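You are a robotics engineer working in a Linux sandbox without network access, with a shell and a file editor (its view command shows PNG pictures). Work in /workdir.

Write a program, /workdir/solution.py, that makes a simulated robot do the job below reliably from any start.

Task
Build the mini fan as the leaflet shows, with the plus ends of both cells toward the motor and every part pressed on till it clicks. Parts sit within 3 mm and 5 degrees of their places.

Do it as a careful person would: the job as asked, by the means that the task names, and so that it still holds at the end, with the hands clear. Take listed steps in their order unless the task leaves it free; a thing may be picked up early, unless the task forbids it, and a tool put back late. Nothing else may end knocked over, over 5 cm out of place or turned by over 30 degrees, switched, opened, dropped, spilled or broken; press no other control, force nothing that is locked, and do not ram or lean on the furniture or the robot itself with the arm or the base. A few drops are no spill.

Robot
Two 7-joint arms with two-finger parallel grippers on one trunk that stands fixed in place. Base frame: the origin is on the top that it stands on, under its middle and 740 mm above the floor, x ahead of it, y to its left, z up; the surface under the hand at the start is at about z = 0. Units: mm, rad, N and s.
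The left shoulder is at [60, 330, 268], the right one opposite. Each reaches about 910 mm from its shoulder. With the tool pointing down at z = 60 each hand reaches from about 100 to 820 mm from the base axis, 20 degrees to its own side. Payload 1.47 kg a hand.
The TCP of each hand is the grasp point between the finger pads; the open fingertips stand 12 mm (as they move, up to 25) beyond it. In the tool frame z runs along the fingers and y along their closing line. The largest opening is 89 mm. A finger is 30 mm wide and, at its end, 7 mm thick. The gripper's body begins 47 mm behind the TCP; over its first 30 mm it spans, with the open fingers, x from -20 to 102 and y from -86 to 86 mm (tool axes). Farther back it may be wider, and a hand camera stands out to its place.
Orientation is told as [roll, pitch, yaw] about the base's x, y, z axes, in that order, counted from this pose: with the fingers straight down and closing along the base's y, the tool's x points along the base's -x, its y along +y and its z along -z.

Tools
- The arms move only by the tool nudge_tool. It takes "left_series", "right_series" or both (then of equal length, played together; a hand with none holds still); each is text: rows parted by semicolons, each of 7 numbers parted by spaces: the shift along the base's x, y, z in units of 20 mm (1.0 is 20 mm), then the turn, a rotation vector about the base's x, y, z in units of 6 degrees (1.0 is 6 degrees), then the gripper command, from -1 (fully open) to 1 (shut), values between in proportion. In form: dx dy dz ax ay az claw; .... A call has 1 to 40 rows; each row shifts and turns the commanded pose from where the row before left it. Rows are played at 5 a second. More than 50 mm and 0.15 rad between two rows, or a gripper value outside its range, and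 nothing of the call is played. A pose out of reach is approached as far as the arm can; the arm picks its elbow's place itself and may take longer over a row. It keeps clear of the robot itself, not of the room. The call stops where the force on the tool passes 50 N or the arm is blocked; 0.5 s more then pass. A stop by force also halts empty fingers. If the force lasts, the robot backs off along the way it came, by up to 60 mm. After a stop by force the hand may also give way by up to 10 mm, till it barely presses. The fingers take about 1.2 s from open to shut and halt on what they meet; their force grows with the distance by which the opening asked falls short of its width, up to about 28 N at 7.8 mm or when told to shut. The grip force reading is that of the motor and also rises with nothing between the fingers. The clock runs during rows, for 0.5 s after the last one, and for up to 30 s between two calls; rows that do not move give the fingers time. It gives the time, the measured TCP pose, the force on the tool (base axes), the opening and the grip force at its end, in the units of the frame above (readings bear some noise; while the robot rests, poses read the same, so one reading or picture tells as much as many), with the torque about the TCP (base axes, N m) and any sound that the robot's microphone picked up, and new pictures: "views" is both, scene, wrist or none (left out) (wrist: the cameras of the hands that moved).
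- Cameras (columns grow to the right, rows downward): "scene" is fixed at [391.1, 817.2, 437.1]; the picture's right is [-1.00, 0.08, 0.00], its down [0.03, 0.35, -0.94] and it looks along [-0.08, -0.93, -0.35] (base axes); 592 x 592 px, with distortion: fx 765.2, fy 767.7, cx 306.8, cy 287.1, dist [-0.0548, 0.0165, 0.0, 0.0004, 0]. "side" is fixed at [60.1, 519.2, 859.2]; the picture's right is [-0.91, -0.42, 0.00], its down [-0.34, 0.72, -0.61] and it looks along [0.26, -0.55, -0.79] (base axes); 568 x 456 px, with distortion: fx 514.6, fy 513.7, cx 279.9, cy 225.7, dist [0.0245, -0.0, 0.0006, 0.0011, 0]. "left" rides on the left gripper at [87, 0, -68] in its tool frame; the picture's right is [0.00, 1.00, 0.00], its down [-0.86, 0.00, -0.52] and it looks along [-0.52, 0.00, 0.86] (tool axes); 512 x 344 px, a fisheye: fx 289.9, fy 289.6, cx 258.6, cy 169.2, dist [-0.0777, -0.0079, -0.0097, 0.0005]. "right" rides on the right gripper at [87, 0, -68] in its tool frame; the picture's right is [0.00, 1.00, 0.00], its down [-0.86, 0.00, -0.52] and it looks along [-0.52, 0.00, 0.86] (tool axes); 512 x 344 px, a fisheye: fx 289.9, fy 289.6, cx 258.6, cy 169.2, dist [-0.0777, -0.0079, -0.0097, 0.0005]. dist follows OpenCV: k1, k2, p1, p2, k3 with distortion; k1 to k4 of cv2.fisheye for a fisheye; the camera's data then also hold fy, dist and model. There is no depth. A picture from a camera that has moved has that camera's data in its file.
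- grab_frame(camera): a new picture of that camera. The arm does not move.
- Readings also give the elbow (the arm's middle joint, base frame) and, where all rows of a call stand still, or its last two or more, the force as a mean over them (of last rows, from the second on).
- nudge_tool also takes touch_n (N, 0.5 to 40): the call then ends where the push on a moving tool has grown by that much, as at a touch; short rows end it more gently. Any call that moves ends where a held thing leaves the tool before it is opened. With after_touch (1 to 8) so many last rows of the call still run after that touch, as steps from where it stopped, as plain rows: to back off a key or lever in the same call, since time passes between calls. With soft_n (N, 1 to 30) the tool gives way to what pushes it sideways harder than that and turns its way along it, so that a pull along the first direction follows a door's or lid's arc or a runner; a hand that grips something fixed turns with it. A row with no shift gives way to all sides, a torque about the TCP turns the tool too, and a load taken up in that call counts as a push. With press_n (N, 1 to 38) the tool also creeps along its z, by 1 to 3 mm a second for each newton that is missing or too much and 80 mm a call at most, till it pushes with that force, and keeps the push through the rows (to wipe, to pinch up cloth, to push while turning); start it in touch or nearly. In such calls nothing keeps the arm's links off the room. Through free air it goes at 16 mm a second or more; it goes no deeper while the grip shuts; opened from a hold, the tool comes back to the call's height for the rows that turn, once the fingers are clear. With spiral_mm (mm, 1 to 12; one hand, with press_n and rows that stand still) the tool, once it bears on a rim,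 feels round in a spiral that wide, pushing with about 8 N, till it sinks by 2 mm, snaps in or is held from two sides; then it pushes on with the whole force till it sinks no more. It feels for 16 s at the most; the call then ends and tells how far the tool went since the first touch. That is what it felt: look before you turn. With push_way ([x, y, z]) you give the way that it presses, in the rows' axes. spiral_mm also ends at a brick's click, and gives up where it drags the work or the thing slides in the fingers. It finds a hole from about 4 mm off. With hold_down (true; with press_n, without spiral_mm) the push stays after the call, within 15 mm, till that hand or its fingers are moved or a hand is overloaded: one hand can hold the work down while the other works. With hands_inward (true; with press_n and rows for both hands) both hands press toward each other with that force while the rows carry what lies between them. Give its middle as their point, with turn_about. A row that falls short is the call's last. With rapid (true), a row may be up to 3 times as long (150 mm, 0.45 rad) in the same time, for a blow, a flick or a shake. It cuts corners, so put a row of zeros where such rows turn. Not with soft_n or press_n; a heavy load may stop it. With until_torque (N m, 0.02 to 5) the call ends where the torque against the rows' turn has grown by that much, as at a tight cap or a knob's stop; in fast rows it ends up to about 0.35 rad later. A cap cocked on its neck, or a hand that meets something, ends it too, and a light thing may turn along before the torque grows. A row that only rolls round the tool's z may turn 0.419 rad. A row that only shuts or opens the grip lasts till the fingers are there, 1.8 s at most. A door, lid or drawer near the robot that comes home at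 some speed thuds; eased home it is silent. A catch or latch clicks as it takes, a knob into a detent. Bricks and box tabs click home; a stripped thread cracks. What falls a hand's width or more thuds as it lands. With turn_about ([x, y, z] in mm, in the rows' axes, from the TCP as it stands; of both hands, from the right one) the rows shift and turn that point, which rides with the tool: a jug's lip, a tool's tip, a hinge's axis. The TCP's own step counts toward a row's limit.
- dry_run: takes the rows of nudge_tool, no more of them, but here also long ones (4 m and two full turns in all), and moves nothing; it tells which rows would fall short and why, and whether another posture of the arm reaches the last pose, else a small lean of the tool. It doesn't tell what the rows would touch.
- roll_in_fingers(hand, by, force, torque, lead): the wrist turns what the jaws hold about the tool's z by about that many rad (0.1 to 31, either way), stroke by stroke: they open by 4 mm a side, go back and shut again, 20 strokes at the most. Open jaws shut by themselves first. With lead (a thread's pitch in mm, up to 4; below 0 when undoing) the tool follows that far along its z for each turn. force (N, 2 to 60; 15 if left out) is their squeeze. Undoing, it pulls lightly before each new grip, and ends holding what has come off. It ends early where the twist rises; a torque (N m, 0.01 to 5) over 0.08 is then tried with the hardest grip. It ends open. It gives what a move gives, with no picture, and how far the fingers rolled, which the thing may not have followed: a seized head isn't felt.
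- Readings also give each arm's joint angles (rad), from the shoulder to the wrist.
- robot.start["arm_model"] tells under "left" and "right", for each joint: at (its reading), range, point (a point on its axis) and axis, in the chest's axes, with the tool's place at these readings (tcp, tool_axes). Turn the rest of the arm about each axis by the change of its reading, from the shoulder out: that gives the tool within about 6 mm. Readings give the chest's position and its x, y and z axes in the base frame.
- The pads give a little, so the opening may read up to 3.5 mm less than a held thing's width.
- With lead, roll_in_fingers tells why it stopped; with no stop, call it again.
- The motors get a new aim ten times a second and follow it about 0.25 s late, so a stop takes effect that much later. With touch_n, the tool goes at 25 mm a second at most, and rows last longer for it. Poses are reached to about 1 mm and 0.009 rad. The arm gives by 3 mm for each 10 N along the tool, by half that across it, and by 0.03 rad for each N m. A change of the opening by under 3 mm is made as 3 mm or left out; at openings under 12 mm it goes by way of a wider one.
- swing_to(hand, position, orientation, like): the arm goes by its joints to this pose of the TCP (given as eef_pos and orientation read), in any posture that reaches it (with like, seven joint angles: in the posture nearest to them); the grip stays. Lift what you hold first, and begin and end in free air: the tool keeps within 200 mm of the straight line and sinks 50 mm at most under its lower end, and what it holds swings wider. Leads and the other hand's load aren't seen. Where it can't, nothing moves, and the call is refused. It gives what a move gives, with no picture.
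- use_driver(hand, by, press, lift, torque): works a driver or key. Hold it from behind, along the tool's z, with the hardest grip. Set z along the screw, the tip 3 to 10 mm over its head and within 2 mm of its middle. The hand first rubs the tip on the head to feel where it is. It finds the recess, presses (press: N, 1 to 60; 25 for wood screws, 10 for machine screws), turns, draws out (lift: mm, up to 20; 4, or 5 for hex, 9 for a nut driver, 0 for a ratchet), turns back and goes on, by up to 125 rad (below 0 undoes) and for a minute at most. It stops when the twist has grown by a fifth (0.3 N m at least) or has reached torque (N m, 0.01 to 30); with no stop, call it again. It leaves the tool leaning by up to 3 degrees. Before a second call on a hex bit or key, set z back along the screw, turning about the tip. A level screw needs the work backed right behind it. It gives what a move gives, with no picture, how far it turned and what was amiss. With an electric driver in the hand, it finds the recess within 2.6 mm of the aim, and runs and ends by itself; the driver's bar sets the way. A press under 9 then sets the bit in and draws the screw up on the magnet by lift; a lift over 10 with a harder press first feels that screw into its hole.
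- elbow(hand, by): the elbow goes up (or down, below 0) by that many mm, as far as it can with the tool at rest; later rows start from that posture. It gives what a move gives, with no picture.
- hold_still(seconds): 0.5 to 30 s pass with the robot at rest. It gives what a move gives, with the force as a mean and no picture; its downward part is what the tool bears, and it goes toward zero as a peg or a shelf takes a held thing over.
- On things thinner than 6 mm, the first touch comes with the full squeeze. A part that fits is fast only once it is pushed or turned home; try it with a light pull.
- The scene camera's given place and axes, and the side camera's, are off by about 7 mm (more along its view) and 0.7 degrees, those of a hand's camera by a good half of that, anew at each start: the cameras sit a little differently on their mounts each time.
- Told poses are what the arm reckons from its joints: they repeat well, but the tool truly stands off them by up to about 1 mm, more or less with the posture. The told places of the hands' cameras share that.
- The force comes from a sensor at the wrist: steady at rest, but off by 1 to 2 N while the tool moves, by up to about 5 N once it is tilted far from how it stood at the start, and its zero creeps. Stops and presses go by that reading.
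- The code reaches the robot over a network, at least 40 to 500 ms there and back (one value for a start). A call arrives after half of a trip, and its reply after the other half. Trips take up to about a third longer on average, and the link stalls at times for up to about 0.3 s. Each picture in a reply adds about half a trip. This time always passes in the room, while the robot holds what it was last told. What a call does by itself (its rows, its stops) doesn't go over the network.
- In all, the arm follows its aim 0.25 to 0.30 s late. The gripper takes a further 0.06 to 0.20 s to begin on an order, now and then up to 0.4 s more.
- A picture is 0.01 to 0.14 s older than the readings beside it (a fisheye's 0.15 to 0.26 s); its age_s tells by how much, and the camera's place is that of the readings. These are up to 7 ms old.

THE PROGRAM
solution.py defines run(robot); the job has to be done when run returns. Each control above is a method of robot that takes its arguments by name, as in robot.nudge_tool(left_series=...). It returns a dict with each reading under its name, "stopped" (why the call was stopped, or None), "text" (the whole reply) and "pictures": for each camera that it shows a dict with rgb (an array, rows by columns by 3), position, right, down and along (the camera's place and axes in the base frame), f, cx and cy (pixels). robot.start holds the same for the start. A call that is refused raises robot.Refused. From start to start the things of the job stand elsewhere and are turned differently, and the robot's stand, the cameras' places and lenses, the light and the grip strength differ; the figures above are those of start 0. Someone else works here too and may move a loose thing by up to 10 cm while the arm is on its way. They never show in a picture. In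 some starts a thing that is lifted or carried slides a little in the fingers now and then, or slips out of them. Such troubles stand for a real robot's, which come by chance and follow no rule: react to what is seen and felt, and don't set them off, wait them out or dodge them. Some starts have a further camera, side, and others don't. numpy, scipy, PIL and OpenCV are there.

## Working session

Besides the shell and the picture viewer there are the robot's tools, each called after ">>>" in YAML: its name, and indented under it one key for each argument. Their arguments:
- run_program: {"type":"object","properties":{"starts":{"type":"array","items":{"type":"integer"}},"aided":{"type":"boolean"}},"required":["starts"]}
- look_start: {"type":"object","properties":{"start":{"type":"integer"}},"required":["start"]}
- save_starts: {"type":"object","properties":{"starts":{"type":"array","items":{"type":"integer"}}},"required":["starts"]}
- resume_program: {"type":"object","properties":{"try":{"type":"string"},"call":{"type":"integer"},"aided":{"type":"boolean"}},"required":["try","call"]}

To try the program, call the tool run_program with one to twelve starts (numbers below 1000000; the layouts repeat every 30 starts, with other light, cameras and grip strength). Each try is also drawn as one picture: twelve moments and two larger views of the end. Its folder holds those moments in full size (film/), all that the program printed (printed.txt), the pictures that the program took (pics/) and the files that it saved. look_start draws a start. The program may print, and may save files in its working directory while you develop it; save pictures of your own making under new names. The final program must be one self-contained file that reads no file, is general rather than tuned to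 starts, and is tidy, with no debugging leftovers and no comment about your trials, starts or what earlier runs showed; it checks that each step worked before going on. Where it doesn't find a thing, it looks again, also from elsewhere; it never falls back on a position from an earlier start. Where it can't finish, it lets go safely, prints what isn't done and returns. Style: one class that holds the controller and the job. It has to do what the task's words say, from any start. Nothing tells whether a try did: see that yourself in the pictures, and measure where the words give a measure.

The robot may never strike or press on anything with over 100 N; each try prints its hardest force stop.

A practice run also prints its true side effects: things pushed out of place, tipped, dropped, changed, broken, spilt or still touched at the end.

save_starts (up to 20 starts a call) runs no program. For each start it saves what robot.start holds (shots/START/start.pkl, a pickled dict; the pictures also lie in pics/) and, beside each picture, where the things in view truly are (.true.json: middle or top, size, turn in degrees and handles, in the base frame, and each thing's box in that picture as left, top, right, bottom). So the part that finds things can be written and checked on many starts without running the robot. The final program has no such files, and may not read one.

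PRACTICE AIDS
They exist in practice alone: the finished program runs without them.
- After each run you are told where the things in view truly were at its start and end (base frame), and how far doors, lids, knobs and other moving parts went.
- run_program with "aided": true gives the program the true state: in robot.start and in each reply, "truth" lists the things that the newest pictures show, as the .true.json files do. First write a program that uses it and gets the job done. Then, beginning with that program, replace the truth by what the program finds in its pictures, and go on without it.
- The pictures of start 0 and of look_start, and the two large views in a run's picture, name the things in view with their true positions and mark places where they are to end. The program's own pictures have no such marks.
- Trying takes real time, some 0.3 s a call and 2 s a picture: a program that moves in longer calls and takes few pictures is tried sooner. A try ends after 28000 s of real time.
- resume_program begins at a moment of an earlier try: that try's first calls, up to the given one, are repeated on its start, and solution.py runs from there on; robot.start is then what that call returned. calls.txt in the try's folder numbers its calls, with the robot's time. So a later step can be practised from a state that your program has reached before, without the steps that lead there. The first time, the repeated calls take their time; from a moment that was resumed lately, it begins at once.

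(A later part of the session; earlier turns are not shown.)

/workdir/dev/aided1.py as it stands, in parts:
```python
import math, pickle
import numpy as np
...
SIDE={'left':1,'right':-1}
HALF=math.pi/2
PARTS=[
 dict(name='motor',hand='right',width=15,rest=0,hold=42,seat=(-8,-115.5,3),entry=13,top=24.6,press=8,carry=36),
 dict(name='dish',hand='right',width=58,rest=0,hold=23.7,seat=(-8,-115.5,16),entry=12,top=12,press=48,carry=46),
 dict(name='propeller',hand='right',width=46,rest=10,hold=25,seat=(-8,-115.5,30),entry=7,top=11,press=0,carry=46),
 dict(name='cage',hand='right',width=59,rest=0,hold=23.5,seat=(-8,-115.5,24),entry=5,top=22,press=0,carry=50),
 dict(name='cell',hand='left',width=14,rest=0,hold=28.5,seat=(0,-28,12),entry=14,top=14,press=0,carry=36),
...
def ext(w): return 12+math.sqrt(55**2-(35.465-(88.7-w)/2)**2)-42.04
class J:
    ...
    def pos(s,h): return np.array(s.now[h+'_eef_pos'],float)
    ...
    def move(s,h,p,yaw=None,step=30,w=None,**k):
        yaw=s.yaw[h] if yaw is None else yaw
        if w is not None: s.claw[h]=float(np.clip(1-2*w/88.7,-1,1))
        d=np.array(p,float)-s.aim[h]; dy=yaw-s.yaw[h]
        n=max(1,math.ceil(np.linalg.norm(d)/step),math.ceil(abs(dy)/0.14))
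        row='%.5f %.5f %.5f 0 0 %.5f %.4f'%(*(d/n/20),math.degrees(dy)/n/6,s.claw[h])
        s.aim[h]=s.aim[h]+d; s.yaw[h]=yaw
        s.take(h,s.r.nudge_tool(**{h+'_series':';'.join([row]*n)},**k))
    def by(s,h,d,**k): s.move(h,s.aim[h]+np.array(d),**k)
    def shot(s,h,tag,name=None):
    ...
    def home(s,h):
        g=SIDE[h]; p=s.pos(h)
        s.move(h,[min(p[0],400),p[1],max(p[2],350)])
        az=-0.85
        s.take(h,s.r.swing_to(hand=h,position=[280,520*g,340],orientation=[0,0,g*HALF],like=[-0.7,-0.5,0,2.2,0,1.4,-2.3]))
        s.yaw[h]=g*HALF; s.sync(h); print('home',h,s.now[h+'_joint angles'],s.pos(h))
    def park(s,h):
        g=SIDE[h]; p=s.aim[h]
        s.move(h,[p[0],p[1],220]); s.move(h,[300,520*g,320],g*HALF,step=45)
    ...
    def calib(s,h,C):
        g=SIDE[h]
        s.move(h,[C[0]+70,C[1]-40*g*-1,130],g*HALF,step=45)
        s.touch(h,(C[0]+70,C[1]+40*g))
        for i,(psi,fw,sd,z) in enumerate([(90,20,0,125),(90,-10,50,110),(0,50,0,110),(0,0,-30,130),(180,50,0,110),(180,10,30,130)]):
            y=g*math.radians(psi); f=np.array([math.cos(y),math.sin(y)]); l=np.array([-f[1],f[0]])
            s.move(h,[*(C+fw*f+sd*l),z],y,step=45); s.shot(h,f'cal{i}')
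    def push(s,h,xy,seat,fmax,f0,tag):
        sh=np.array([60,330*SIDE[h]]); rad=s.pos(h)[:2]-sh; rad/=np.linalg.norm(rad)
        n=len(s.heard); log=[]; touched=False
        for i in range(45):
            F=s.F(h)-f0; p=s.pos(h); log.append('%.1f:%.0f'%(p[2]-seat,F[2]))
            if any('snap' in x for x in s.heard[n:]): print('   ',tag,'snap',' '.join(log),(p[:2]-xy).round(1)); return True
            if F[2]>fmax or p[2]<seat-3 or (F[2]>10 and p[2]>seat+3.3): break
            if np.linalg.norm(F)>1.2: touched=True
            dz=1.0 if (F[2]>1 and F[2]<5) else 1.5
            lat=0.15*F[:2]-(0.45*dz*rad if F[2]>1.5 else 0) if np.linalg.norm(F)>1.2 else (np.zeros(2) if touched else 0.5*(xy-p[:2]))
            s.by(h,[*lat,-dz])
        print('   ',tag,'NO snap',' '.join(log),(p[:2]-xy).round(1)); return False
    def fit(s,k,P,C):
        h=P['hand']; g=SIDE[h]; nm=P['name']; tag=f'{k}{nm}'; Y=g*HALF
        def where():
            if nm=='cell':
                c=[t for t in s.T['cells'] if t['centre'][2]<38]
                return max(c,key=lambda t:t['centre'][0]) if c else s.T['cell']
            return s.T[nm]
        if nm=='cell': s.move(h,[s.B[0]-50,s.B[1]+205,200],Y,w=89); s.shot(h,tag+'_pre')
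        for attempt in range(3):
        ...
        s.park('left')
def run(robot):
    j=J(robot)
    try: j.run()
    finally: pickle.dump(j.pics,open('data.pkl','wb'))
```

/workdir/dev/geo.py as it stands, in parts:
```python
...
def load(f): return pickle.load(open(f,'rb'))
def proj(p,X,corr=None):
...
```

```bash
cd /workdir; for r in $(ls -d runs/* | tail -2); do echo $r; cut -c1-260 $r/printed.txt | grep -v -e _look -e _down; done
```

```text
runs/013_start3
board [350. 125.]
home left [-0.634, -0.644, -0.052, 2.286, -0.033, 1.494, -2.244] [280.  519.6 339.7]
home right [-0.649, -0.641, -0.042, 2.285, -0.023, 1.494, -2.253] [ 281.2 -519.3  339.8]
board z right 25.58 [-1.7 -1.6  4.4]
   0motor_grip 52.5 tcp [278.1, -45.1, 66.2] true [278.0, -45.0, 42.0] rel [-0.1, 0.1, -24.2] -90.0 0 w 14.8 g 28.2
   0motor_lift 54.0 tcp [278.1, -45.3, 102.0] true [278.0, -45.0, 78.0] rel [-0.1, 0.3, -24.0] -90.0 0 w 14.8 g 27.8
   0motor_over 56.2 tcp [351.0, 63.0, 100.9] true [350.0, 63.0, 77.0] rel [-1.0, 0.0, -23.9] -90.0 0 w 14.8 g 28.2
   0motor_entry 57.7 tcp [350.3, 62.6, 84.3] true [350.0, 63.0, 61.0] rel [-0.3, 0.4, -23.3] -90.0 0 w 14.8 g 27.9
       72.5 heard: snap
    0motor snap 15.1:0 13.1:-0 11.9:-0 11.3:2 10.8:2 8.1:0 6.6:-0 5.6:-0 4.4:-0 2.2:-0 1.3:-0 1.2:2 1.1:4 1.1:6 1.0:9 1.0:11 0.8:14 -0.3:14 [-0.1 -0.6]
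   0motor_in 73.4 tcp [351.9, 62.4, 69.0] true [351.0, 63.0, 45.0] rel [-0.9, 0.6, -24.0] -90.0 0 w 14.8 g 27.8
   0motor_done 77.5 tcp [358.9, 158.1, 134.3] true [351.0, 63.0, 45.0] rel [-7.9, -95.1, -89.3] -90.0 0 w 88.9 g 0.1
   1dish_grip 86.3 tcp [283.2, -121.0, 48.7] true [283.0, -120.0, 31.0] rel [-0.2, 1.0, -17.7] -90.0 0 w 58.0 g 27.1
   1dish_lift 88.2 tcp [283.1, -121.1, 94.4] true [283.0, -120.0, 77.0] rel [-0.1, 1.1, -17.4] -90.0 0 w 58.0 g 5.8
   1dish_over 91.4 tcp [350.4, 62.1, 95.4] true [350.0, 63.0, 78.0] rel [-0.4, 0.9, -17.4] -90.0 0 w 58.0 g 27.1
   1dish_entry 92.7 tcp [350.3, 61.7, 79.4] true [350.0, 63.0, 62.0] rel [-0.3, 1.3, -17.4] -90.0 0 w 58.0 g 26.9
       108.0 heard: snap
    1dish snap 14.7:0 13.0:0 11.9:0 10.7:-0 10.2:2 7.4:0 6.7:0 4.4:0 3.3:0 2.3:0 1.2:3 1.1:4 1.1:6 1.0:7 1.0:11 0.9:12 0.8:14 -0.4:15 [ 0.  -0.2]
   1dish_in 108.9 tcp [352.0, 61.8, 64.6] true [351.0, 63.0, 47.0] rel [-1.0, 1.2, -17.6] -90.0 0 w 58.0 g 26.9
   1dish_done 112.8 tcp [359.2, 158.9, 135.1] true [351.0, 63.0, 47.0] rel [-8.2, -95.9, -88.1] -90.0 0 w 88.9 g 0.0
   2propeller_grip 122.8 tcp [370.3, -40.0, 60.9] true [370.0, -40.0, 41.0] rel [-0.3, 0.0, -19.9] -90.0 1 w 46.0 g 27.4
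   2propeller_lift 124.2 tcp [368.9, -39.6, 96.7] true [368.0, -40.0, 77.0] rel [-0.9, -0.4, -19.7] -90.0 1 w 46.0 g 27.3
   2propeller_over 126.1 tcp [351.2, 62.8, 96.4] true [350.0, 63.0, 77.0] rel [-1.2, 0.2, -19.4] -90.0 1 w 46.0 g 27.3
   2propeller_entry 127.2 tcp [351.0, 63.2, 90.4] true [350.0, 63.0, 71.0] rel [-1.0, -0.2, -19.4] -90.0 1 w 46.0 g 27.7
       136.0 heard: snap
    2propeller snap 9.5:0 7.4:0 6.5:0 5.1:0 3.1:1 2.0:0 0.8:1 0.5:5 0.5:6 0.4:8 -0.3:9 [-0.2 -0.3]
   2propeller_in 136.9 tcp [351.6, 62.6, 80.8] true [351.0, 62.0, 61.0] rel [-0.6, -0.6, -19.8] -90.0 1 w 46.0 g 27.0
   2propeller_done 140.9 tcp [359.6, 158.1, 135.1] true [351.0, 62.0, 61.0] rel [-8.6, -96.1, -74.1] -90.0 0 w 88.9 g 0.2
   3cage_grip 149.9 tcp [383.1, -120.3, 48.5] true [383.0, -120.0, 36.0] rel [-0.1, 0.3, -12.5] -90.0 0 w 59.3 g 26.9
   3cage_lift 151.5 tcp [384.0, -120.4, 99.3] true [383.0, -120.0, 87.0] rel [-1.0, 0.4, -12.3] -90.0 0 w 59.3 g 26.7
   3cage_over 154.0 tcp [350.7, 62.5, 98.3] true [350.0, 63.0, 86.0] rel [-0.7, 0.5, -12.3] -90.0 0 w 59.3 g 27.5
   3cage_entry 155.4 tcp [350.5, 62.7, 80.3] true [350.0, 63.0, 68.0] rel [-0.5, 0.3, -12.3] -90.0 0 w 59.3 g 27.6
       164.3 heard: snap
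    3cage snap 7.8:0 5.7:0 5.0:0 3.9:0 1.6:0 1.5:2 1.4:4 1.4:6 1.3:8 1.2:12 -0.1:12 [-0.1 -0.3]
   3cage_in 165.1 tcp [351.6, 62.5, 72.6] true [351.0, 63.0, 60.0] rel [-0.6, 0.5, -12.6] -90.0 0 w 59.3 g 27.0
   3cage_done 169.5 tcp [359.6, 157.7, 134.8] true [351.0, 63.0, 60.0] rel [-8.6, -94.7, -74.8] -90.0 0 w 88.9 g 0.1
board z left 25.18 [-1.9  0.5  3.4]
   4cell_grip 214.2 tcp [314.3, 329.6, 53.1] true [314.0, 330.0, 32.0] rel [-0.3, 0.4, -21.1] -90.0 5 w 14.0 g 28.1
   4cell_lift 215.7 tcp [313.6, 329.2, 88.1] true [314.0, 330.0, 67.0] rel [0.4, 0.8, -21.1] -90.0 5 w 14.0 g 28.4
   4cell_over 218.9 tcp [358.0, 150.0, 87.8] true [358.0, 150.0, 67.0] rel [0.0, 0.0, -20.8] -90.0 5 w 14.0 g 27.5
   4cell_entry 220.0 tcp [358.2, 150.0, 80.6] true [358.0, 150.0, 60.0] rel [-0.2, 0.0, -20.6] -90.0 5 w 14.0 g 27.6
       233.1 heard: snap
    4cell snap 15.5:0 14.4:0 12.7:0 11.4:-0 9.9:0 7.7:-0 6.5:-0 5.8:2 5.3:5 4.9:5 4.4:7 3.9:8 2.0:8 1.2:8 -0.2:8 [-0.3  0.6]
   4cell_in 233.9 tcp [359.3, 150.8, 64.9] true [359.0, 151.0, 44.0] rel [-0.3, 0.2, -20.9] -90.0 5 w 14.0 g 27.7
   4cell_done 237.7 tcp [357.8, 198.0, 134.4] true [359.0, 150.0, 44.0] rel [1.2, -48.0, -90.4] -90.0 4 w 88.4 g 0.0
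   5cell_grip 247.2 tcp [264.2, 329.4, 53.4] true [264.0, 330.0, 33.0] rel [-0.2, 0.6, -20.4] -90.0 9 w 14.0 g 27.7
   5cell_lift 248.7 tcp [263.4, 329.7, 88.9] true [263.0, 330.0, 68.0] rel [-0.4, 0.3, -20.9] -90.0 9 w 14.0 g 27.7
   5cell_over 251.0 tcp [358.5, 204.4, 88.8] true [358.0, 205.0, 68.0] rel [-0.5, 0.6, -20.8] -90.0 9 w 14.0 g 28.1
   5cell_entry 252.0 tcp [358.6, 205.7, 81.1] true [358.0, 206.0, 60.0] rel [-0.6, 0.3, -21.1] -90.0 9 w 14.0 g 28.2
       263.7 heard: snap
    5cell snap 15.7:0 14.6:-0 13.0:-1 11.9:-0 9.4:-0 8.1:-0 6.8:-0 5.8:-0 5.3:3 4.9:3 4.3:5 3.3:7 3.0:8 0.3:7 [-0.9  0.9]
   5cell_in 264.6 tcp [358.9, 207.0, 65.7] true [359.0, 208.0, 45.0] rel [0.1, 1.0, -20.7] -90.0 9 w 14.0 g 27.6
   5cell_done 269.2 tcp [358.7, 198.3, 134.5] true [359.0, 207.0, 45.0] rel [0.3, 8.7, -89.5] -90.0 9 w 88.4 g 0.0
   6cover_grip 277.8 tcp [418.3, 329.5, 55.5] true [418.0, 330.0, 35.0] rel [-0.3, 0.5, -20.5] -90.0 0 w 25.5 g 27.7
   6cover_lift 279.3 tcp [418.3, 329.9, 91.1] true [418.0, 330.0, 71.0] rel [-0.3, 0.1, -20.1] -90.0 0 w 25.5 g 27.6
   6cover_over 281.6 tcp [357.6, 178.0, 90.5] true [357.0, 179.0, 70.0] rel [-0.6, 1.0, -20.5] -90.0 0 w 25.5 g 28.2
   6cover_entry 282.6 tcp [357.9, 177.8, 83.7] true [358.0, 178.0, 63.0] rel [0.1, 0.2, -20.7] -90.0 0 w 25.5 g 28.0
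       297.6 heard: snap
    6cover snap 18.2:0 16.5:0 15.4:0 13.2:-0 12.2:0 10.8:-0 9.3:-0 7.0:-0 6.0:0 4.6:-0 3.2:-0 1.6:0 1.4:2 1.3:6 1.2:10 1.2:11 1.1:14 0.0:17 [0. 0.]
   6cover_in 298.4 tcp [359.2, 178.0, 65.5] true [359.0, 178.0, 45.0] rel [-0.2, 0.0, -20.5] -90.0 0 w 25.5 g 27.3
   6cover_done 302.6 tcp [358.2, 198.0, 134.9] true [359.0, 178.0, 45.0] rel [0.8, -20.0, -89.9] -90.0 0 w 88.9 g 0.0
runs/013_start8
board [300.  75.]
home left [-0.656, -0.641, -0.038, 2.285, -0.023, 1.496, -2.26] [280.1 519.9 339.5]
home right [-0.653, -0.641, -0.044, 2.283, -0.024, 1.499, -2.255] [ 279.3 -520.   340.1]
board z right 25.38 [-1.  -0.3  5.3]
   0motor_grip 48.3 tcp [230.6, -94.9, 66.6] true [230.0, -95.0, 42.0] rel [-0.6, -0.1, -24.6] -90.0 0 w 14.8 g 27.1
   0motor_lift 49.9 tcp [230.6, -95.6, 102.5] true [231.0, -95.0, 78.0] rel [0.4, 0.6, -24.5] -90.0 0 w 14.8 g 26.8
   0motor_over 52.2 tcp [302.9, 13.9, 102.1] true [303.0, 14.0, 78.0] rel [0.1, 0.1, -24.1] -90.0 0 w 14.8 g 27.1
   0motor_entry 53.7 tcp [302.6, 12.8, 85.0] true [302.0, 13.0, 61.0] rel [-0.6, 0.2, -24.0] -90.0 0 w 14.8 g 27.1
       67.7 heard: snap
    0motor snap 15.4:0 13.9:0 12.2:0 10.9:0 10.9:3 8.3:0 6.9:0 4.9:0 4.1:0 2.1:0 1.3:1 1.1:6 1.1:8 1.0:13 0.9:15 -0.3:14 [-0.3 -0.5]
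   0motor_in 68.6 tcp [301.9, 13.0, 69.4] true [302.0, 13.0, 45.0] rel [0.1, 0.0, -24.4] -90.0 0 w 14.8 g 27.3
   0motor_done 73.2 tcp [310.7, 108.8, 134.7] true [302.0, 13.0, 45.0] rel [-8.7, -95.8, -89.7] -90.0 0 w 88.8 g 0.0
   1dish_grip 83.2 tcp [235.2, -169.8, 48.9] true [235.0, -170.0, 31.0] rel [-0.2, -0.2, -17.9] -90.0 0 w 58.0 g 25.9
   1dish_lift 85.0 tcp [234.9, -170.3, 96.2] true [235.0, -170.0, 78.0] rel [0.1, 0.3, -18.2] -90.0 0 w 58.0 g 26.6
   1dish_over 87.5 tcp [302.7, 14.0, 95.6] true [303.0, 14.0, 78.0] rel [0.3, 0.0, -17.6] -90.0 0 w 58.0 g 25.6
   1dish_entry 88.9 tcp [302.4, 13.3, 79.7] true [302.0, 13.0, 62.0] rel [-0.4, -0.3, -17.7] -90.0 0 w 58.0 g 26.4
       101.9 heard: snap
    1dish snap 14.8:0 13.3:0 11.5:0 10.3:0 8.7:0 7.4:0 6.1:0 4.4:0 2.7:0 1.6:0 1.2:3 1.2:5 1.1:10 1.0:13 -0.2:14 [-0.1 -0.3]
   1dish_in 102.8 tcp [302.1, 13.2, 64.9] true [302.0, 13.0, 47.0] rel [-0.1, -0.2, -17.9] -90.0 0 w 58.0 g 26.5
   1dish_done 107.0 tcp [310.9, 108.4, 135.0] true [302.0, 13.0, 47.0] rel [-8.9, -95.4, -88.0] -90.0 0 w 88.8 g 0.0
   2propeller_grip 116.0 tcp [320.4, -90.2, 60.5] true [320.0, -90.0, 41.0] rel [-0.4, 0.2, -19.5] -90.0 1 w 46.0 g 26.8
       117.8 STOP ['stopped in row 3 (right hand): the held thing left the tool; the commanded pose is now the measured one']
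   2propeller_lift 117.8 tcp [321.0, -90.2, 96.6] true [325.0, -96.0, 40.0] rel [4.0, -5.8, -56.6] -64.0 30 w 30.0 g 1.5
   2propeller_over 119.8 tcp [302.1, 12.5, 96.9] true [325.0, -96.0, 40.0] rel [22.9, -108.5, -56.9] -64.0 30 w 0.0 g 22.2
   2propeller_entry 121.0 tcp [302.5, 13.2, 90.1] true [325.0, -96.0, 40.0] rel [22.5, -109.2, -50.1] -64.0 30 w 0.0 g 21.8
   LOST
   2propeller_lost 122.6 tcp [301.7, 13.1, 160.4] true [325.0, -96.0, 40.0] rel [23.3, -109.1, -120.4] -64.0 30 w 79.6 g 0.0
FAILED propeller
   3cage_grip 131.5 tcp [335.1, -169.9, 49.1] true [335.0, -170.0, 36.0] rel [-0.1, -0.1, -13.1] -90.0 0 w 59.2 g 26.4
   3cage_lift 133.3 tcp [334.9, -169.8, 100.2] true [335.0, -170.0, 87.0] rel [0.1, -0.2, -13.2] -90.0 0 w 59.2 g 11.4
   3cage_over 135.8 tcp [301.6, 13.2, 99.6] true [301.0, 13.0, 88.0] rel [-0.6, -0.2, -11.6] -94.0 0 w 58.8 g 26.3
   3cage_entry 137.4 tcp [301.9, 12.7, 80.4] true [302.0, 13.0, 69.0] rel [0.1, 0.3, -11.4] -94.0 0 w 58.8 g 25.6
       146.8 heard: snap
    3cage snap 7.3:0 6.3:-0 5.0:-0 3.5:-0 1.9:-0 0.2:-0 -0.4:3 -0.5:5 -0.6:6 -0.7:12 -1.7:12 [ 0.1 -0.1]
   3cage_in 147.7 tcp [302.0, 13.1, 71.5] true [302.0, 13.0, 60.0] rel [0.0, -0.1, -11.5] -94.0 0 w 58.8 g 25.7
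   3cage_done 151.9 tcp [310.5, 108.9, 135.1] true [302.0, 13.0, 60.0] rel [-8.5, -95.9, -75.1] -94.0 0 w 88.8 g 0.1
board z left 25.78 [-1.8  0.8  6.3]
   4cell_grip 196.8 tcp [264.8, 280.3, 53.1] true [264.0, 280.0, 33.0] rel [-0.8, -0.3, -20.1] -89.0 1 w 13.9 g 26.9
   4cell_lift 198.3 tcp [264.1, 280.5, 87.8] true [264.0, 280.0, 68.0] rel [-0.1, -0.5, -19.8] -89.0 1 w 13.9 g 26.6
   4cell_over 201.1 tcp [309.1, 100.5, 87.4] true [308.0, 100.0, 67.0] rel [-1.1, -0.5, -20.4] -89.0 1 w 13.9 g 26.7
   4cell_entry 202.2 tcp [309.2, 100.2, 80.6] true [309.0, 100.0, 60.0] rel [-0.2, -0.2, -20.6] -89.0 1 w 13.9 g 27.0
    4cell NO snap 15.5:0 13.5:0 11.9:0 10.7:0 9.2:0 8.2:0 7.9:3 5.7:1 5.7:4 5.3:5 4.6:7 4.3:8 4.2:12 [0.  0.4]
   4cell_in 214.3 tcp [309.8, 101.4, 69.4] true [310.0, 101.0, 49.0] rel [0.2, -0.4, -20.4] -89.0 1 w 13.9 g 27.0
       219.4 heard: snap
    4cell press NO snap 5.3:0 4.3:2 4.1:4 3.9:5 3.9:7 3.7:10 3.6:14 [ 0.1 -0.3]
   4cell_done 227.1 tcp [308.8, 149.0, 134.1] true [310.0, 102.0, 48.0] rel [1.2, -47.0, -86.1] -89.0 9 w 70.0 g 0.1
FAILED cell
       236.4 STOP ['left hand out of reach, approached as far as the arm can: row 2 (row 2: joint 2, 4 at its end (1 is at the shoulder); short by 3.0 mm and 0.0 rad)']
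   5cell_grip 238.1 tcp [215.2, 279.6, 63.3] true [215.0, 280.0, 32.0] rel [-0.2, 0.4, -31.3] -90.0 1 w 0.0 g 22.1
   5cell_lift 239.7 tcp [215.2, 280.1, 99.1] true [215.0, 280.0, 32.0] rel [-0.2, -0.1, -67.1] -90.0 2 w 0.0 g 21.4
   5cell_over 242.1 tcp [310.8, 156.4, 99.2] true [310.0, 102.0, 48.0] rel [-0.8, -54.4, -51.2] -89.0 9 w 0.0 g 21.2
   5cell_entry 243.2 tcp [310.5, 156.4, 91.7] true [310.0, 102.0, 48.0] rel [-0.5, -54.4, -43.7] -89.0 9 w 0.0 g 21.8
   LOST
   5cell_lost 244.8 tcp [310.5, 156.5, 160.7] true [310.0, 102.0, 48.0] rel [-0.5, -54.5, -112.7] -89.0 9 w 68.8 g 0.0
FAILED cell
   6cover_grip 254.5 tcp [370.7, 280.6, 56.0] true [370.0, 280.0, 35.0] rel [-0.7, -0.6, -21.0] -90.0 0 w 25.6 g 26.7
   6cover_lift 256.1 tcp [370.1, 280.4, 92.2] true [370.0, 280.0, 71.0] rel [-0.1, -0.4, -21.2] -90.0 0 w 25.6 g 27.5
   6cover_over 258.5 tcp [310.3, 129.5, 92.6] true [310.0, 129.0, 72.0] rel [-0.3, -0.5, -20.6] -90.0 0 w 25.6 g 26.9
   6cover_entry 259.6 tcp [310.4, 129.6, 84.3] true [309.0, 130.0, 64.0] rel [-1.4, 0.4, -20.3] -90.0 0 w 25.6 g 26.5
       276.3 heard: snap
    6cover snap 18.3:0 17.6:0 16.0:-0 13.8:-0 12.6:-0 11.6:0 10.3:0 8.2:0 6.8:0 5.6:-0 3.5:-0 2.1:0 1.1:2 1.1:3 1.0:5 1.0:7 0.9:12 0.8:14 -0.2:16 [-0.2  0.5]
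   6cover_in 277.2 tcp [309.9, 129.8, 65.9] true [309.0, 130.0, 45.0] rel [-0.9, 0.2, -20.9] -90.0 0 w 25.6 g 26.7
   6cover_done 281.6 tcp [309.6, 148.8, 135.0] true [309.0, 130.0, 45.0] rel [-0.6, -18.8, -90.0] -90.0 0 w 88.8 g 0.1
```

```bash
cd /workdir; cat > dev/dm.py <<'EOF'
import sys,pickle,cv2,numpy as np,glob,re
# dm.py out cols scale run:tagregex ...
out,cols,sc=sys.argv[1],int(sys.argv[2]),float(sys.argv[3])
ims=[]
for a in sys.argv[4:]:
    run,pat=a.split(':',1); crop=None
    if '@' in pat: pat,c=pat.split('@'); crop=list(map(int,c.split(',')))
    for f in sorted(glob.glob(f'/workdir/runs/{run}/data.pkl')):
      for d in pickle.load(open(f,'rb')):
        if re.fullmatch(pat,d['tag']):
            im=d['pic']['rgb'][::-1,::-1,::-1]
            if crop: im=im[crop[1]:crop[3],crop[0]:crop[2]]
            im=cv2.resize(np.ascontiguousarray(im),None,fx=sc,fy=sc,interpolation=cv2.INTER_CUBIC if sc>1 else cv2.INTER_AREA)
            cv2.putText(im,f.split('/')[-2].split('start')[1]+' '+d['tag'],(5,16),0,0.5,(0,255,255),1); ims.append(im)
h=max(i.shape[0] for i in ims);w=max(i.shape[1] for i in ims)
W=np.zeros((h*((len(ims)+cols-1)//cols),w*cols,3),np.uint8)
for i,im in enumerate(ims): W[h*(i//cols):h*(i//cols)+im.shape[0],w*(i%cols):w*(i%cols)+im.shape[1]]=im
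cv2.imwrite(out,W)
EOF
python3 dev/dm.py m1.png 4 2 '013_start8:(2propeller_(grip|lift|lost)|3cage_(grip|over)|4cell_(entry|in|done))@156,0,356,260'; grep -n -E ' 2(1[0-9]|2[0-8])\.[0-9] s' runs/013_start8/calls.txt
```

```text
197:197 210.7 s nudge_tool
198:198 211.6 s nudge_tool
199:199 212.5 s nudge_tool
200:200 213.4 s nudge_tool
201:201 214.3 s nudge_tool
202:202 214.5 s grab_frame
203:203 215.9 s nudge_tool
204:204 217.0 s nudge_tool
205:205 218.5 s nudge_tool
206:206 219.4 s nudge_tool
207:207 220.3 s nudge_tool
208:208 221.2 s nudge_tool
209:209 222.2 s nudge_tool
210:210 223.1 s nudge_tool
211:211 224.0 s nudge_tool
212:212 224.9 s nudge_tool
213:213 225.8 s nudge_tool
214:214 227.1 s nudge_tool
215:215 227.3 s grab_frame
```

View /workdir/m1.png

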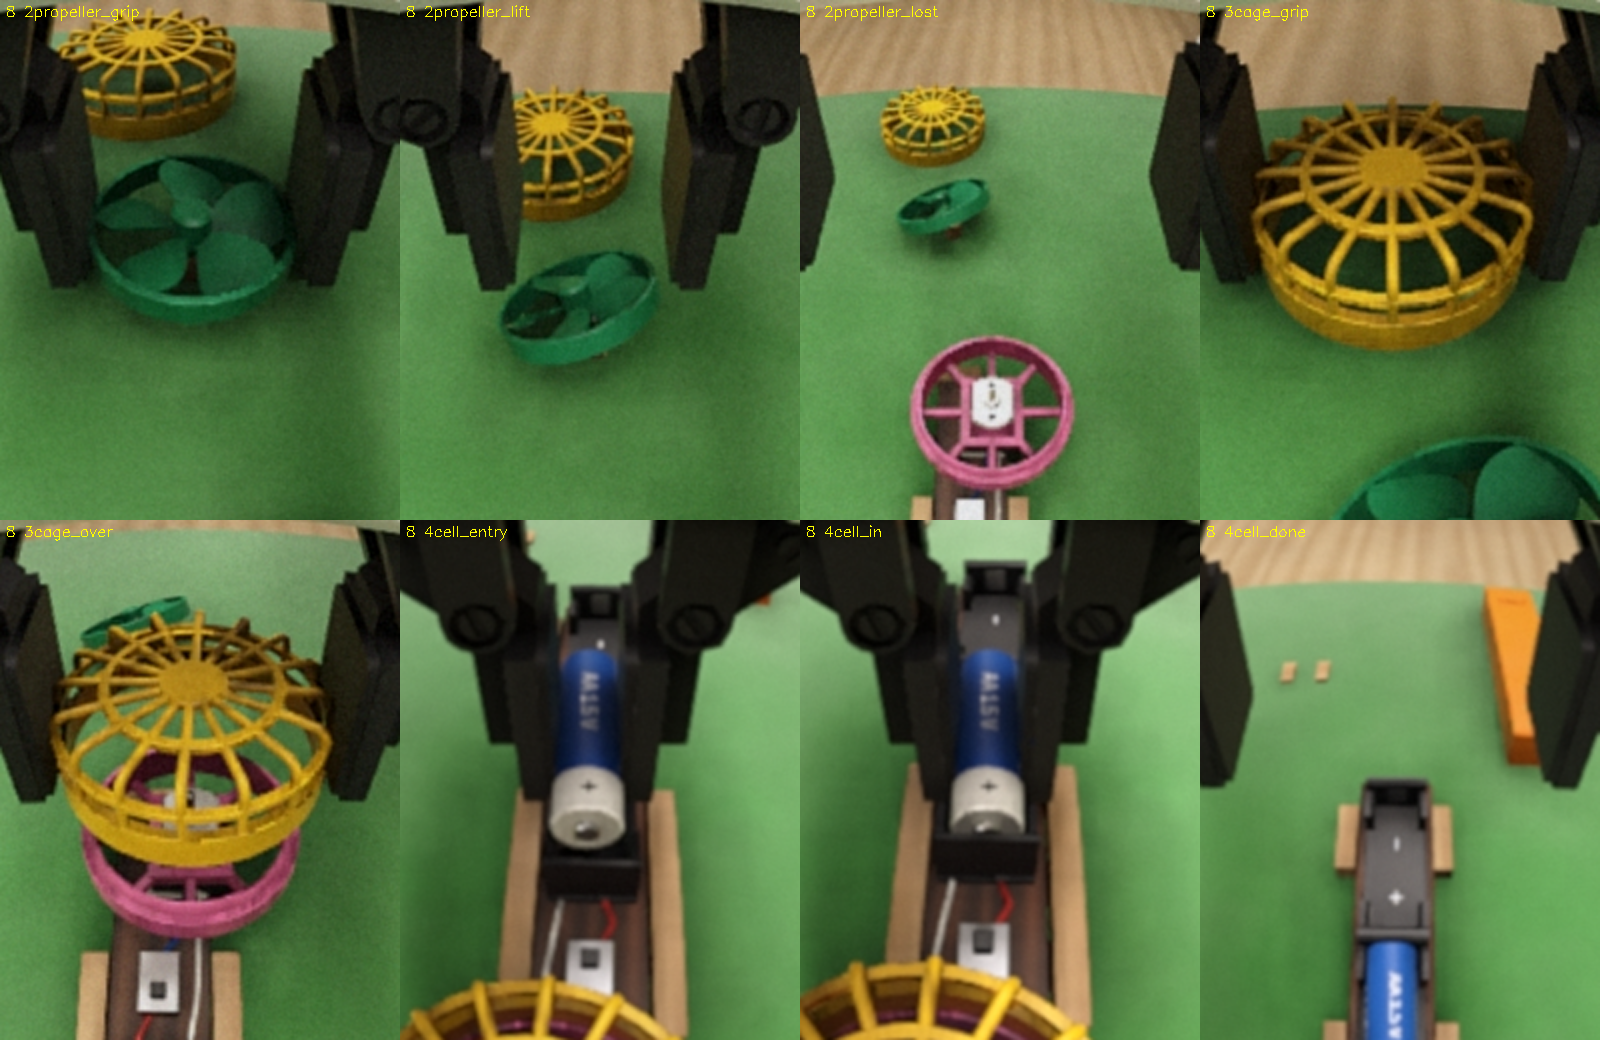

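```bash
cd /workdir; python3 dev/dm.py m1.png 4 0.78 '013_start3:(cal.|over_.)'; ls runs/005_start0 | head -50
```

```text
cage0.pkl
cage1.pkl
cage2.pkl
cage3.pkl
calls.txt
dish0.pkl
dish1.pkl
dish2.pkl
dish3.pkl
film
film.png
motor0.pkl
motor1.pkl
motor2.pkl
motor3.pkl
pics
printed.txt
prop0.pkl
prop1.pkl
prop2.pkl
prop3.pkl
solution.py
v00.pkl
v01.pkl
v02.pkl
v03.pkl
v04.pkl
v05.pkl
v06.pkl
v07.pkl
v08.pkl
v09.pkl
v10.pkl
v11.pkl
v12.pkl
v13.pkl
v14.pkl
v15.pkl
v16.pkl
v17.pkl
v18.pkl
v19.pkl
v20.pkl
v21.pkl
v22.pkl
v23.pkl
```

View /workdir/m1.png

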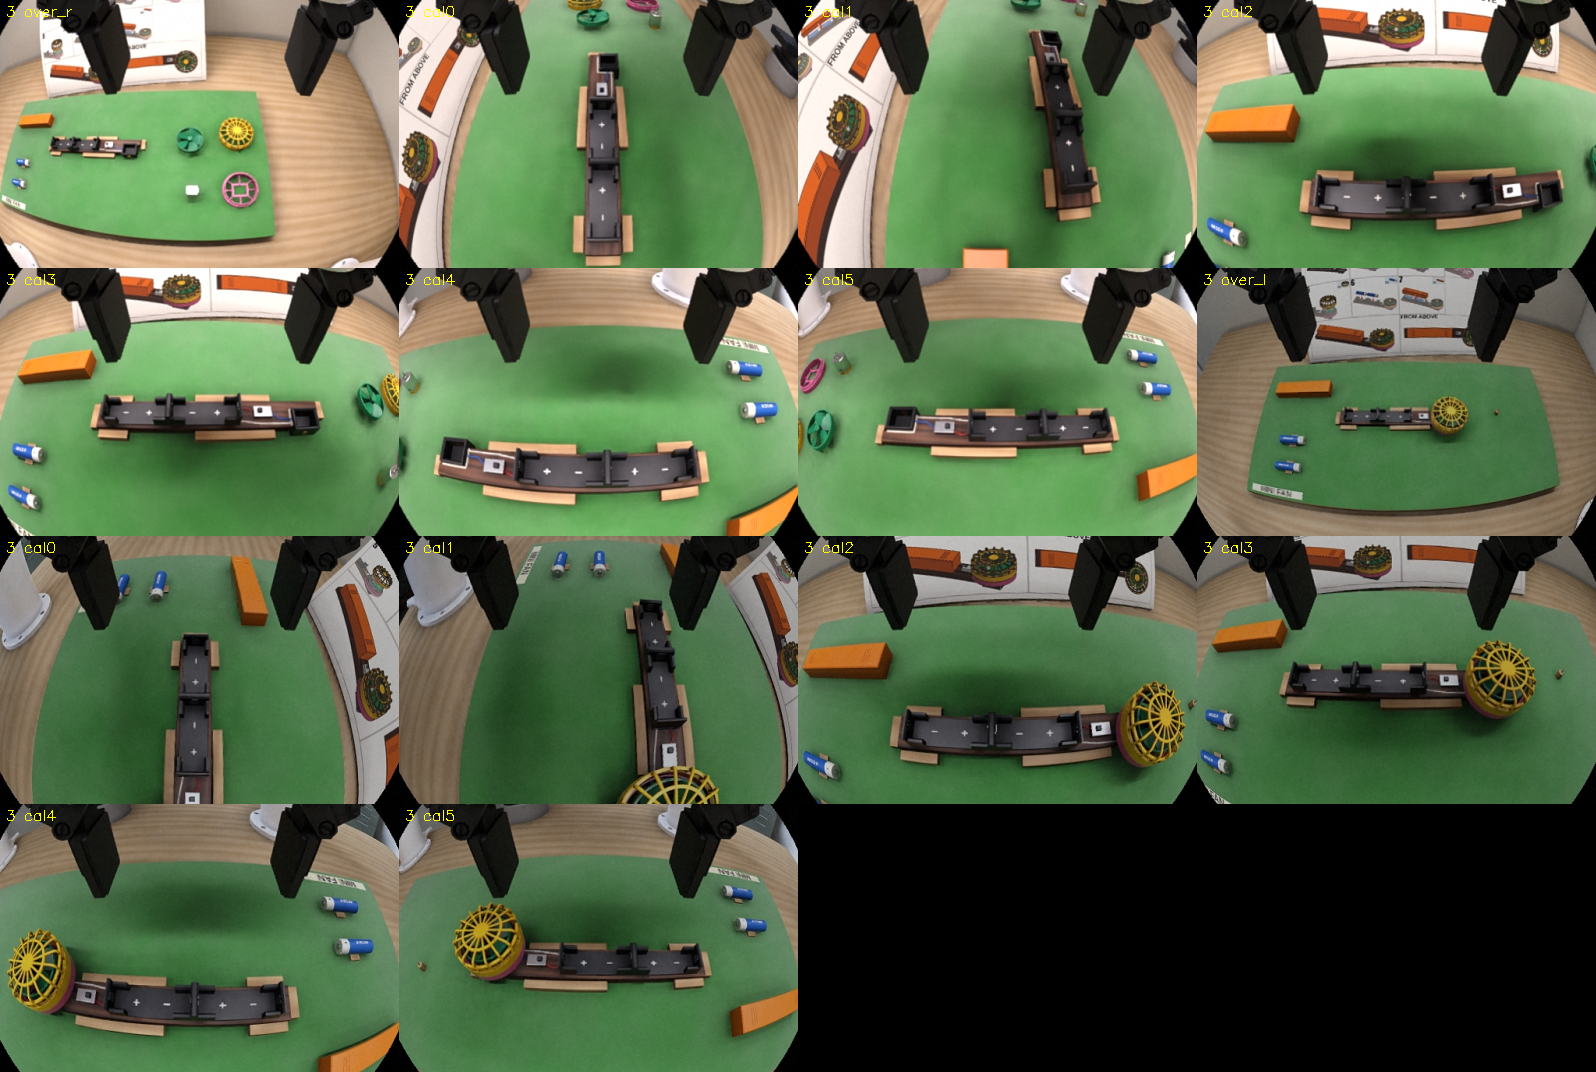

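```bash
cd /workdir; cat > t.py <<'EOF'
import sys; sys.path.insert(0,'dev')
from geo import *
D=pickle.load(open('runs/013_start3/data.pkl','rb'))
ims=[]
def crop(p,X,r=60,sc=5):
    u,v=proj(p,np.array(X,float)); 
    M=np.array([[-sc,0,400+sc*u],[0,-sc,240+sc*v]],float)
    im=cv2.warpAffine(np.ascontiguousarray(p['rgb'][...,::-1]),M,(800,480),flags=cv2.INTER_CUBIC)
    return (255*np.clip(im/200.,0,1)**0.5).astype(np.uint8)
for i,X in ((1,(360,155,42)),(3,(360,160,42)),(5,(360,200,42))):
    ims.append(crop(D[i]['pic'],X))
ims.append(crop(load('runs/011_start0/a4.pkl')['pic'],(310,100,42),sc=3.5))
cv2.imwrite('m1.png',np.vstack([np.hstack(ims[:2]),np.hstack(ims[2:])]))
EOF
python3 t.py
```

```text
(no output)
```

View /workdir/m1.png

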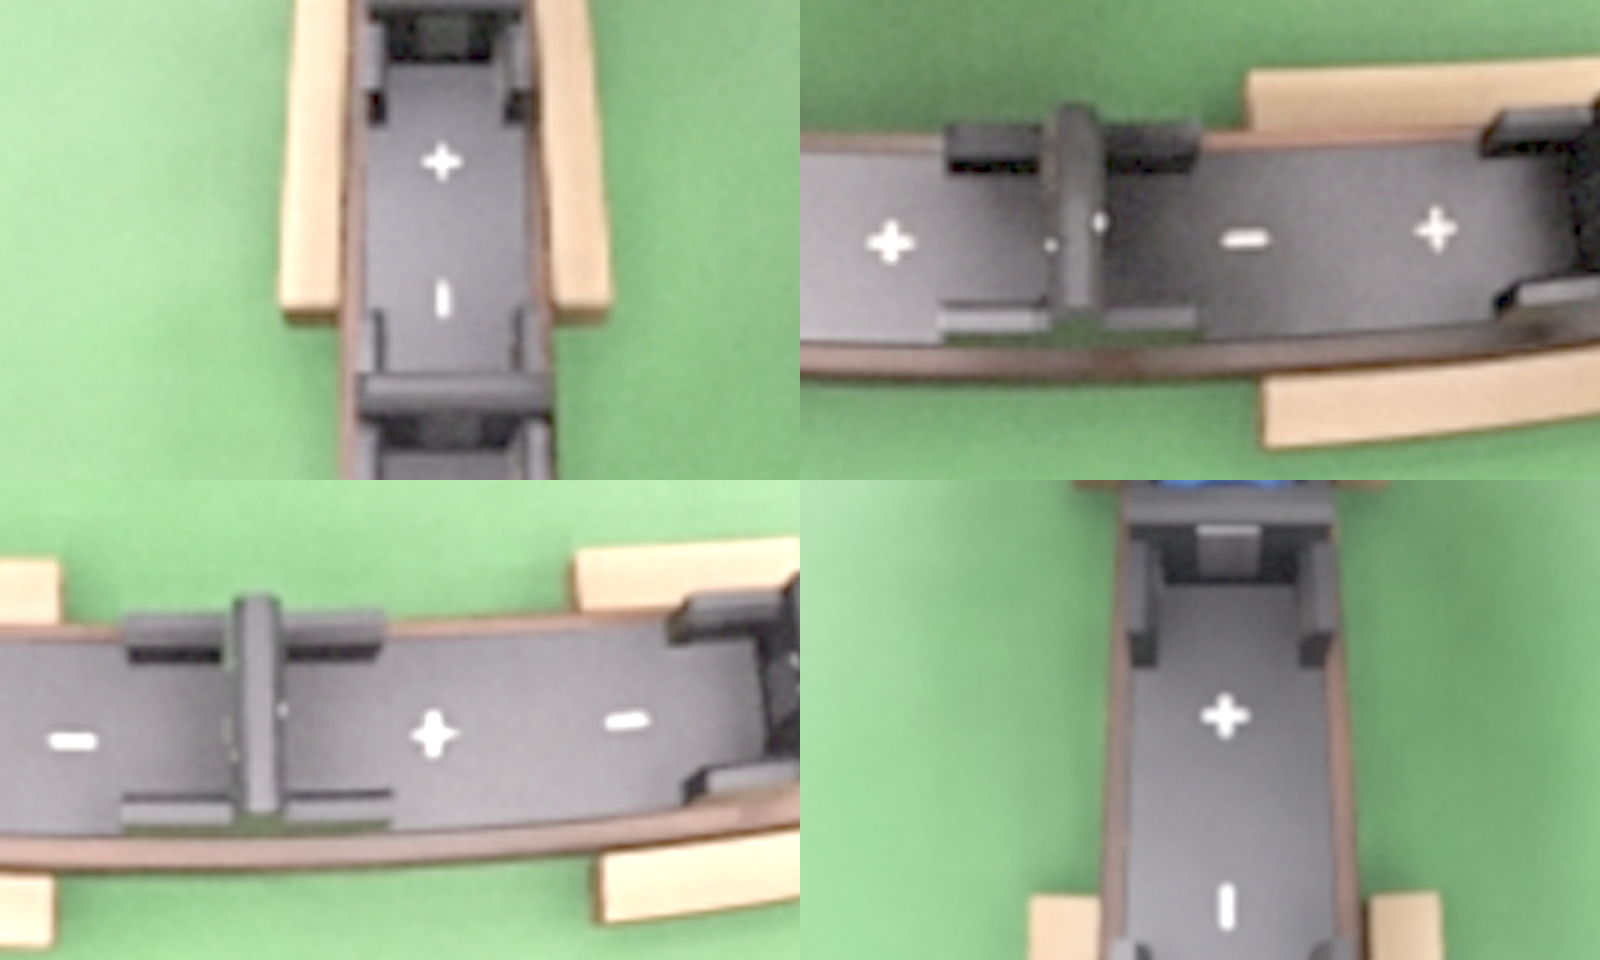

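```bash
cd /workdir && python3 - <<'EOF'
s=open('dev/aided1.py').read()
s=s.replace("import math, pickle","import math, pickle, builtins\nLOG=[]\ndef print(*a): LOG.append(' '.join(map(str,a)))")
s=s.replace("    finally: pickle.dump(j.pics,open('data.pkl','wb'))","    finally: pickle.dump(j.pics,open('data.pkl','wb')); open('log.txt','w').write('\\n'.join(LOG)+'\\n')")
a=s.index("    def push("); b=s.index("    def fit(")
s=s[:a]+'''    def exact(s,h,p,**k):
        s.move(h,p,**k)
        for i in range(2):
            e=np.array(p)-s.pos(h)
            if np.abs(e).max()<0.7: break
            s.by(h,e); s.aim[h]=np.array(p,float)
    def push(s,h,xy,seat,fmax,f0,tag,cell=False):
        sh=np.array([60,330*SIDE[h]]); rad=s.pos(h)[:2]-sh; rad/=np.linalg.norm(rad)
        n=len(s.heard); log=[]; touched=False; last=0; t0=np.array(s.now[h+'_ft_torque'])
        for i in range(45):
            F=s.F(h)-f0; p=s.pos(h); log.append('%.1f:%.0f'%(p[2]-seat,F[2])+('(%.1f,%.1f|%.0f,%.0f|%.2f)'%(*(p[:2]-xy),*F[:2],s.now[h+'_ft_torque'][0]-t0[0]) if F[2]>1.5 else ''))
            if any('snap' in x for x in s.heard[n:]) and (not cell or p[2]<seat+1.5): print('   ',tag,'snap',' '.join(log),(p[:2]-xy).round(1)); return True
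            if F[2]>fmax or p[2]<seat-4 or (F[2]>13 and p[2]>seat+3.3): break
            if np.linalg.norm(F)>1.2: touched=True
            dz=2.0 if not touched else 1.0 if F[2]<5 else 1.5
            lat=0.12*F[:2] if np.linalg.norm(F)>1.2 else (np.zeros(2) if touched else 0.5*(xy-p[:2]))
            fz=max(F[2],0) if F[2]>1 else 0
            lat=lat-0.23*(fz-last)*rad; last=fz
            s.by(h,[*lat,-dz])
        print('   ',tag,'NO snap',' '.join(log),(p[:2]-xy).round(1)); return False
'''+s[b:]
a=s.index("    def fit("); b=s.index("def run(robot)")
s=s[:a]+'''    def use(s,h,C):
        if h==s.h: return
        if s.h: s.park(s.h)
        s.h=h
        if h not in s.cal:
            s.move(h,[270,60*SIDE[h],300],0,step=45); s.shot(h,'over_'+h[0]); s.calib(h,C); s.cal.add(h)
    def fit(s,k,P,C):
        nm=P['name']; tag=f'{k}{nm}'
        def where():
            if nm=='cell':
                c=[t for t in s.T['cells'] if abs(t['centre'][1]-C[1])>60]
                return max(c,key=lambda t:t['centre'][0]) if c else dict(centre=[s.B[0]-35-50*(k-4),s.B[1]+205,32],yaw=-90)
            return s.T.get(nm) or dict(centre=[s.B[0]+70,s.B[1]+205,35],yaw=-90)
        xy=np.array(where()['centre'][:2]); r={h:np.linalg.norm(xy-[60,330*SIDE[h]]) for h in SIDE}
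        h=s.h if 200<r[s.h]<675 else 'left' if s.h=='right' else 'right'
        s.use(h,C); g=SIDE[h]; Y=g*HALF; print(tag,h,r[h])
        def looks(t):
            xy=np.array(t['centre'][:2])
            s.move(h,[s.aim[h][0],s.aim[h][1],max(s.aim[h][2],120)])
            s.move(h,[*(xy+[15,0]),120],0,w=89,step=45); s.shot(h,tag+'_look0',nm)
            s.move(h,[*xy,100],Y); s.shot(h,tag+'_look1',nm); return xy
        for attempt in range(3):
            xy=looks(where()); t=where()
            if np.linalg.norm(np.array(t['centre'][:2])-xy)<2: break
            print('   MOVED',xy,t)
        Yg=Y+math.radians((t['yaw']+90+90)%180-90)
        zg=25+P['rest']+P['hold']
        s.move(h,[*xy,zg+25],Yg,w=min(P['width']+20,89)); s.exact(h,[*xy,zg],step=10); t=s.shot(h,tag+'_down',nm)
        if t and np.linalg.norm(np.array(t['centre'][:2])-xy)>2: print('   MOVED LATE',xy,t)
        s.move(h,s.aim[h],w=0); off=xy-s.pos(h)[:2]; hold=s.pos(h)[2]-25-P['rest']; s.shot(h,tag+'_grip',nm)
        zc=25+P['carry']+hold
        def lost():
            if s.now[h+'_opening']>P['width']-5 and not s.now['stopped']: return False
            print('   LOST',tag,s.now['time_s'],s.pos(h)); s.move(h,[*s.pos(h)[:2],170],w=89); t=s.shot(h,tag+'_lost',nm)
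            if t: looks(t)
            return True
        s.move(h,[*xy,zc],step=15); print('   g',s.now[h+'_grasp_force'],s.now[h+'_opening'])
        if lost(): return False
        tx=C+np.array(P['seat'][:2])-np.array([0,off[1]]); seat=25+P['seat'][2]+hold
        s.move(h,[*tx,zc],Y,step=25)
        if lost(): return False
        t=s.shot(h,tag+'_over',nm)
        s.exact(h,[*tx,seat+P['entry']+2.5],step=8); f0=s.F(h)
        if lost(): return False
        ok=s.push(h,tx,seat,22,f0,tag,nm=='cell')
        s.move(h,s.pos(h)+[0,0,0]); s.shot(h,tag+'_in',nm)
        s.move(h,s.aim[h],w=min(89,P['width']+14)); s.by(h,[0,0,30],step=15)
        if not ok:
            tz=25+P['seat'][2]+P['top']+ext(P['press']); tx=C+np.array(P['seat'][:2]); s.shot(h,tag+'_free',nm)
            s.move(h,[*tx,max(s.aim[h][2],tz+20)],w=P['press']); s.exact(h,[*tx,tz+12]); f0=s.F(h)
            ok=s.push(h,tx,tz,28,f0,tag+' press',nm=='cell'); s.move(h,s.pos(h)+[0,0,20])
        s.move(h,[*(C+[0,-25 if h=='right' else 25]),135],w=89); s.shot(h,tag+'_done',nm)
        return ok
    def run(s):
        s.B=np.array(s.T['board']['centre'][:2]); C=s.B+[10,53.7]; print('board',s.B)
        s.home('left'); s.home('right'); s.h=None; s.cal=set()
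        s.use('right',C)
        for k,P in enumerate(PARTS):
            if not s.fit(k,P,C): print('FAILED',P['name']); builtins.print('FAILED',P['name'])
        s.park(s.h)
'''+s[b:]
s=s.replace("[(90,20,0,125),(90,-10,50,110),(0,50,0,110),(0,0,-30,130),(180,50,0,110),(180,10,30,130)]","[(180,45,0,110),(180,0,30,130),(90,0,45,110),(0,45,0,110),(0,0,-30,130),(90,25,0,125)]")
open('dev/aided2.py','w').write(s)
EOF
cp dev/aided2.py solution.py
```

```text
(no output)
```

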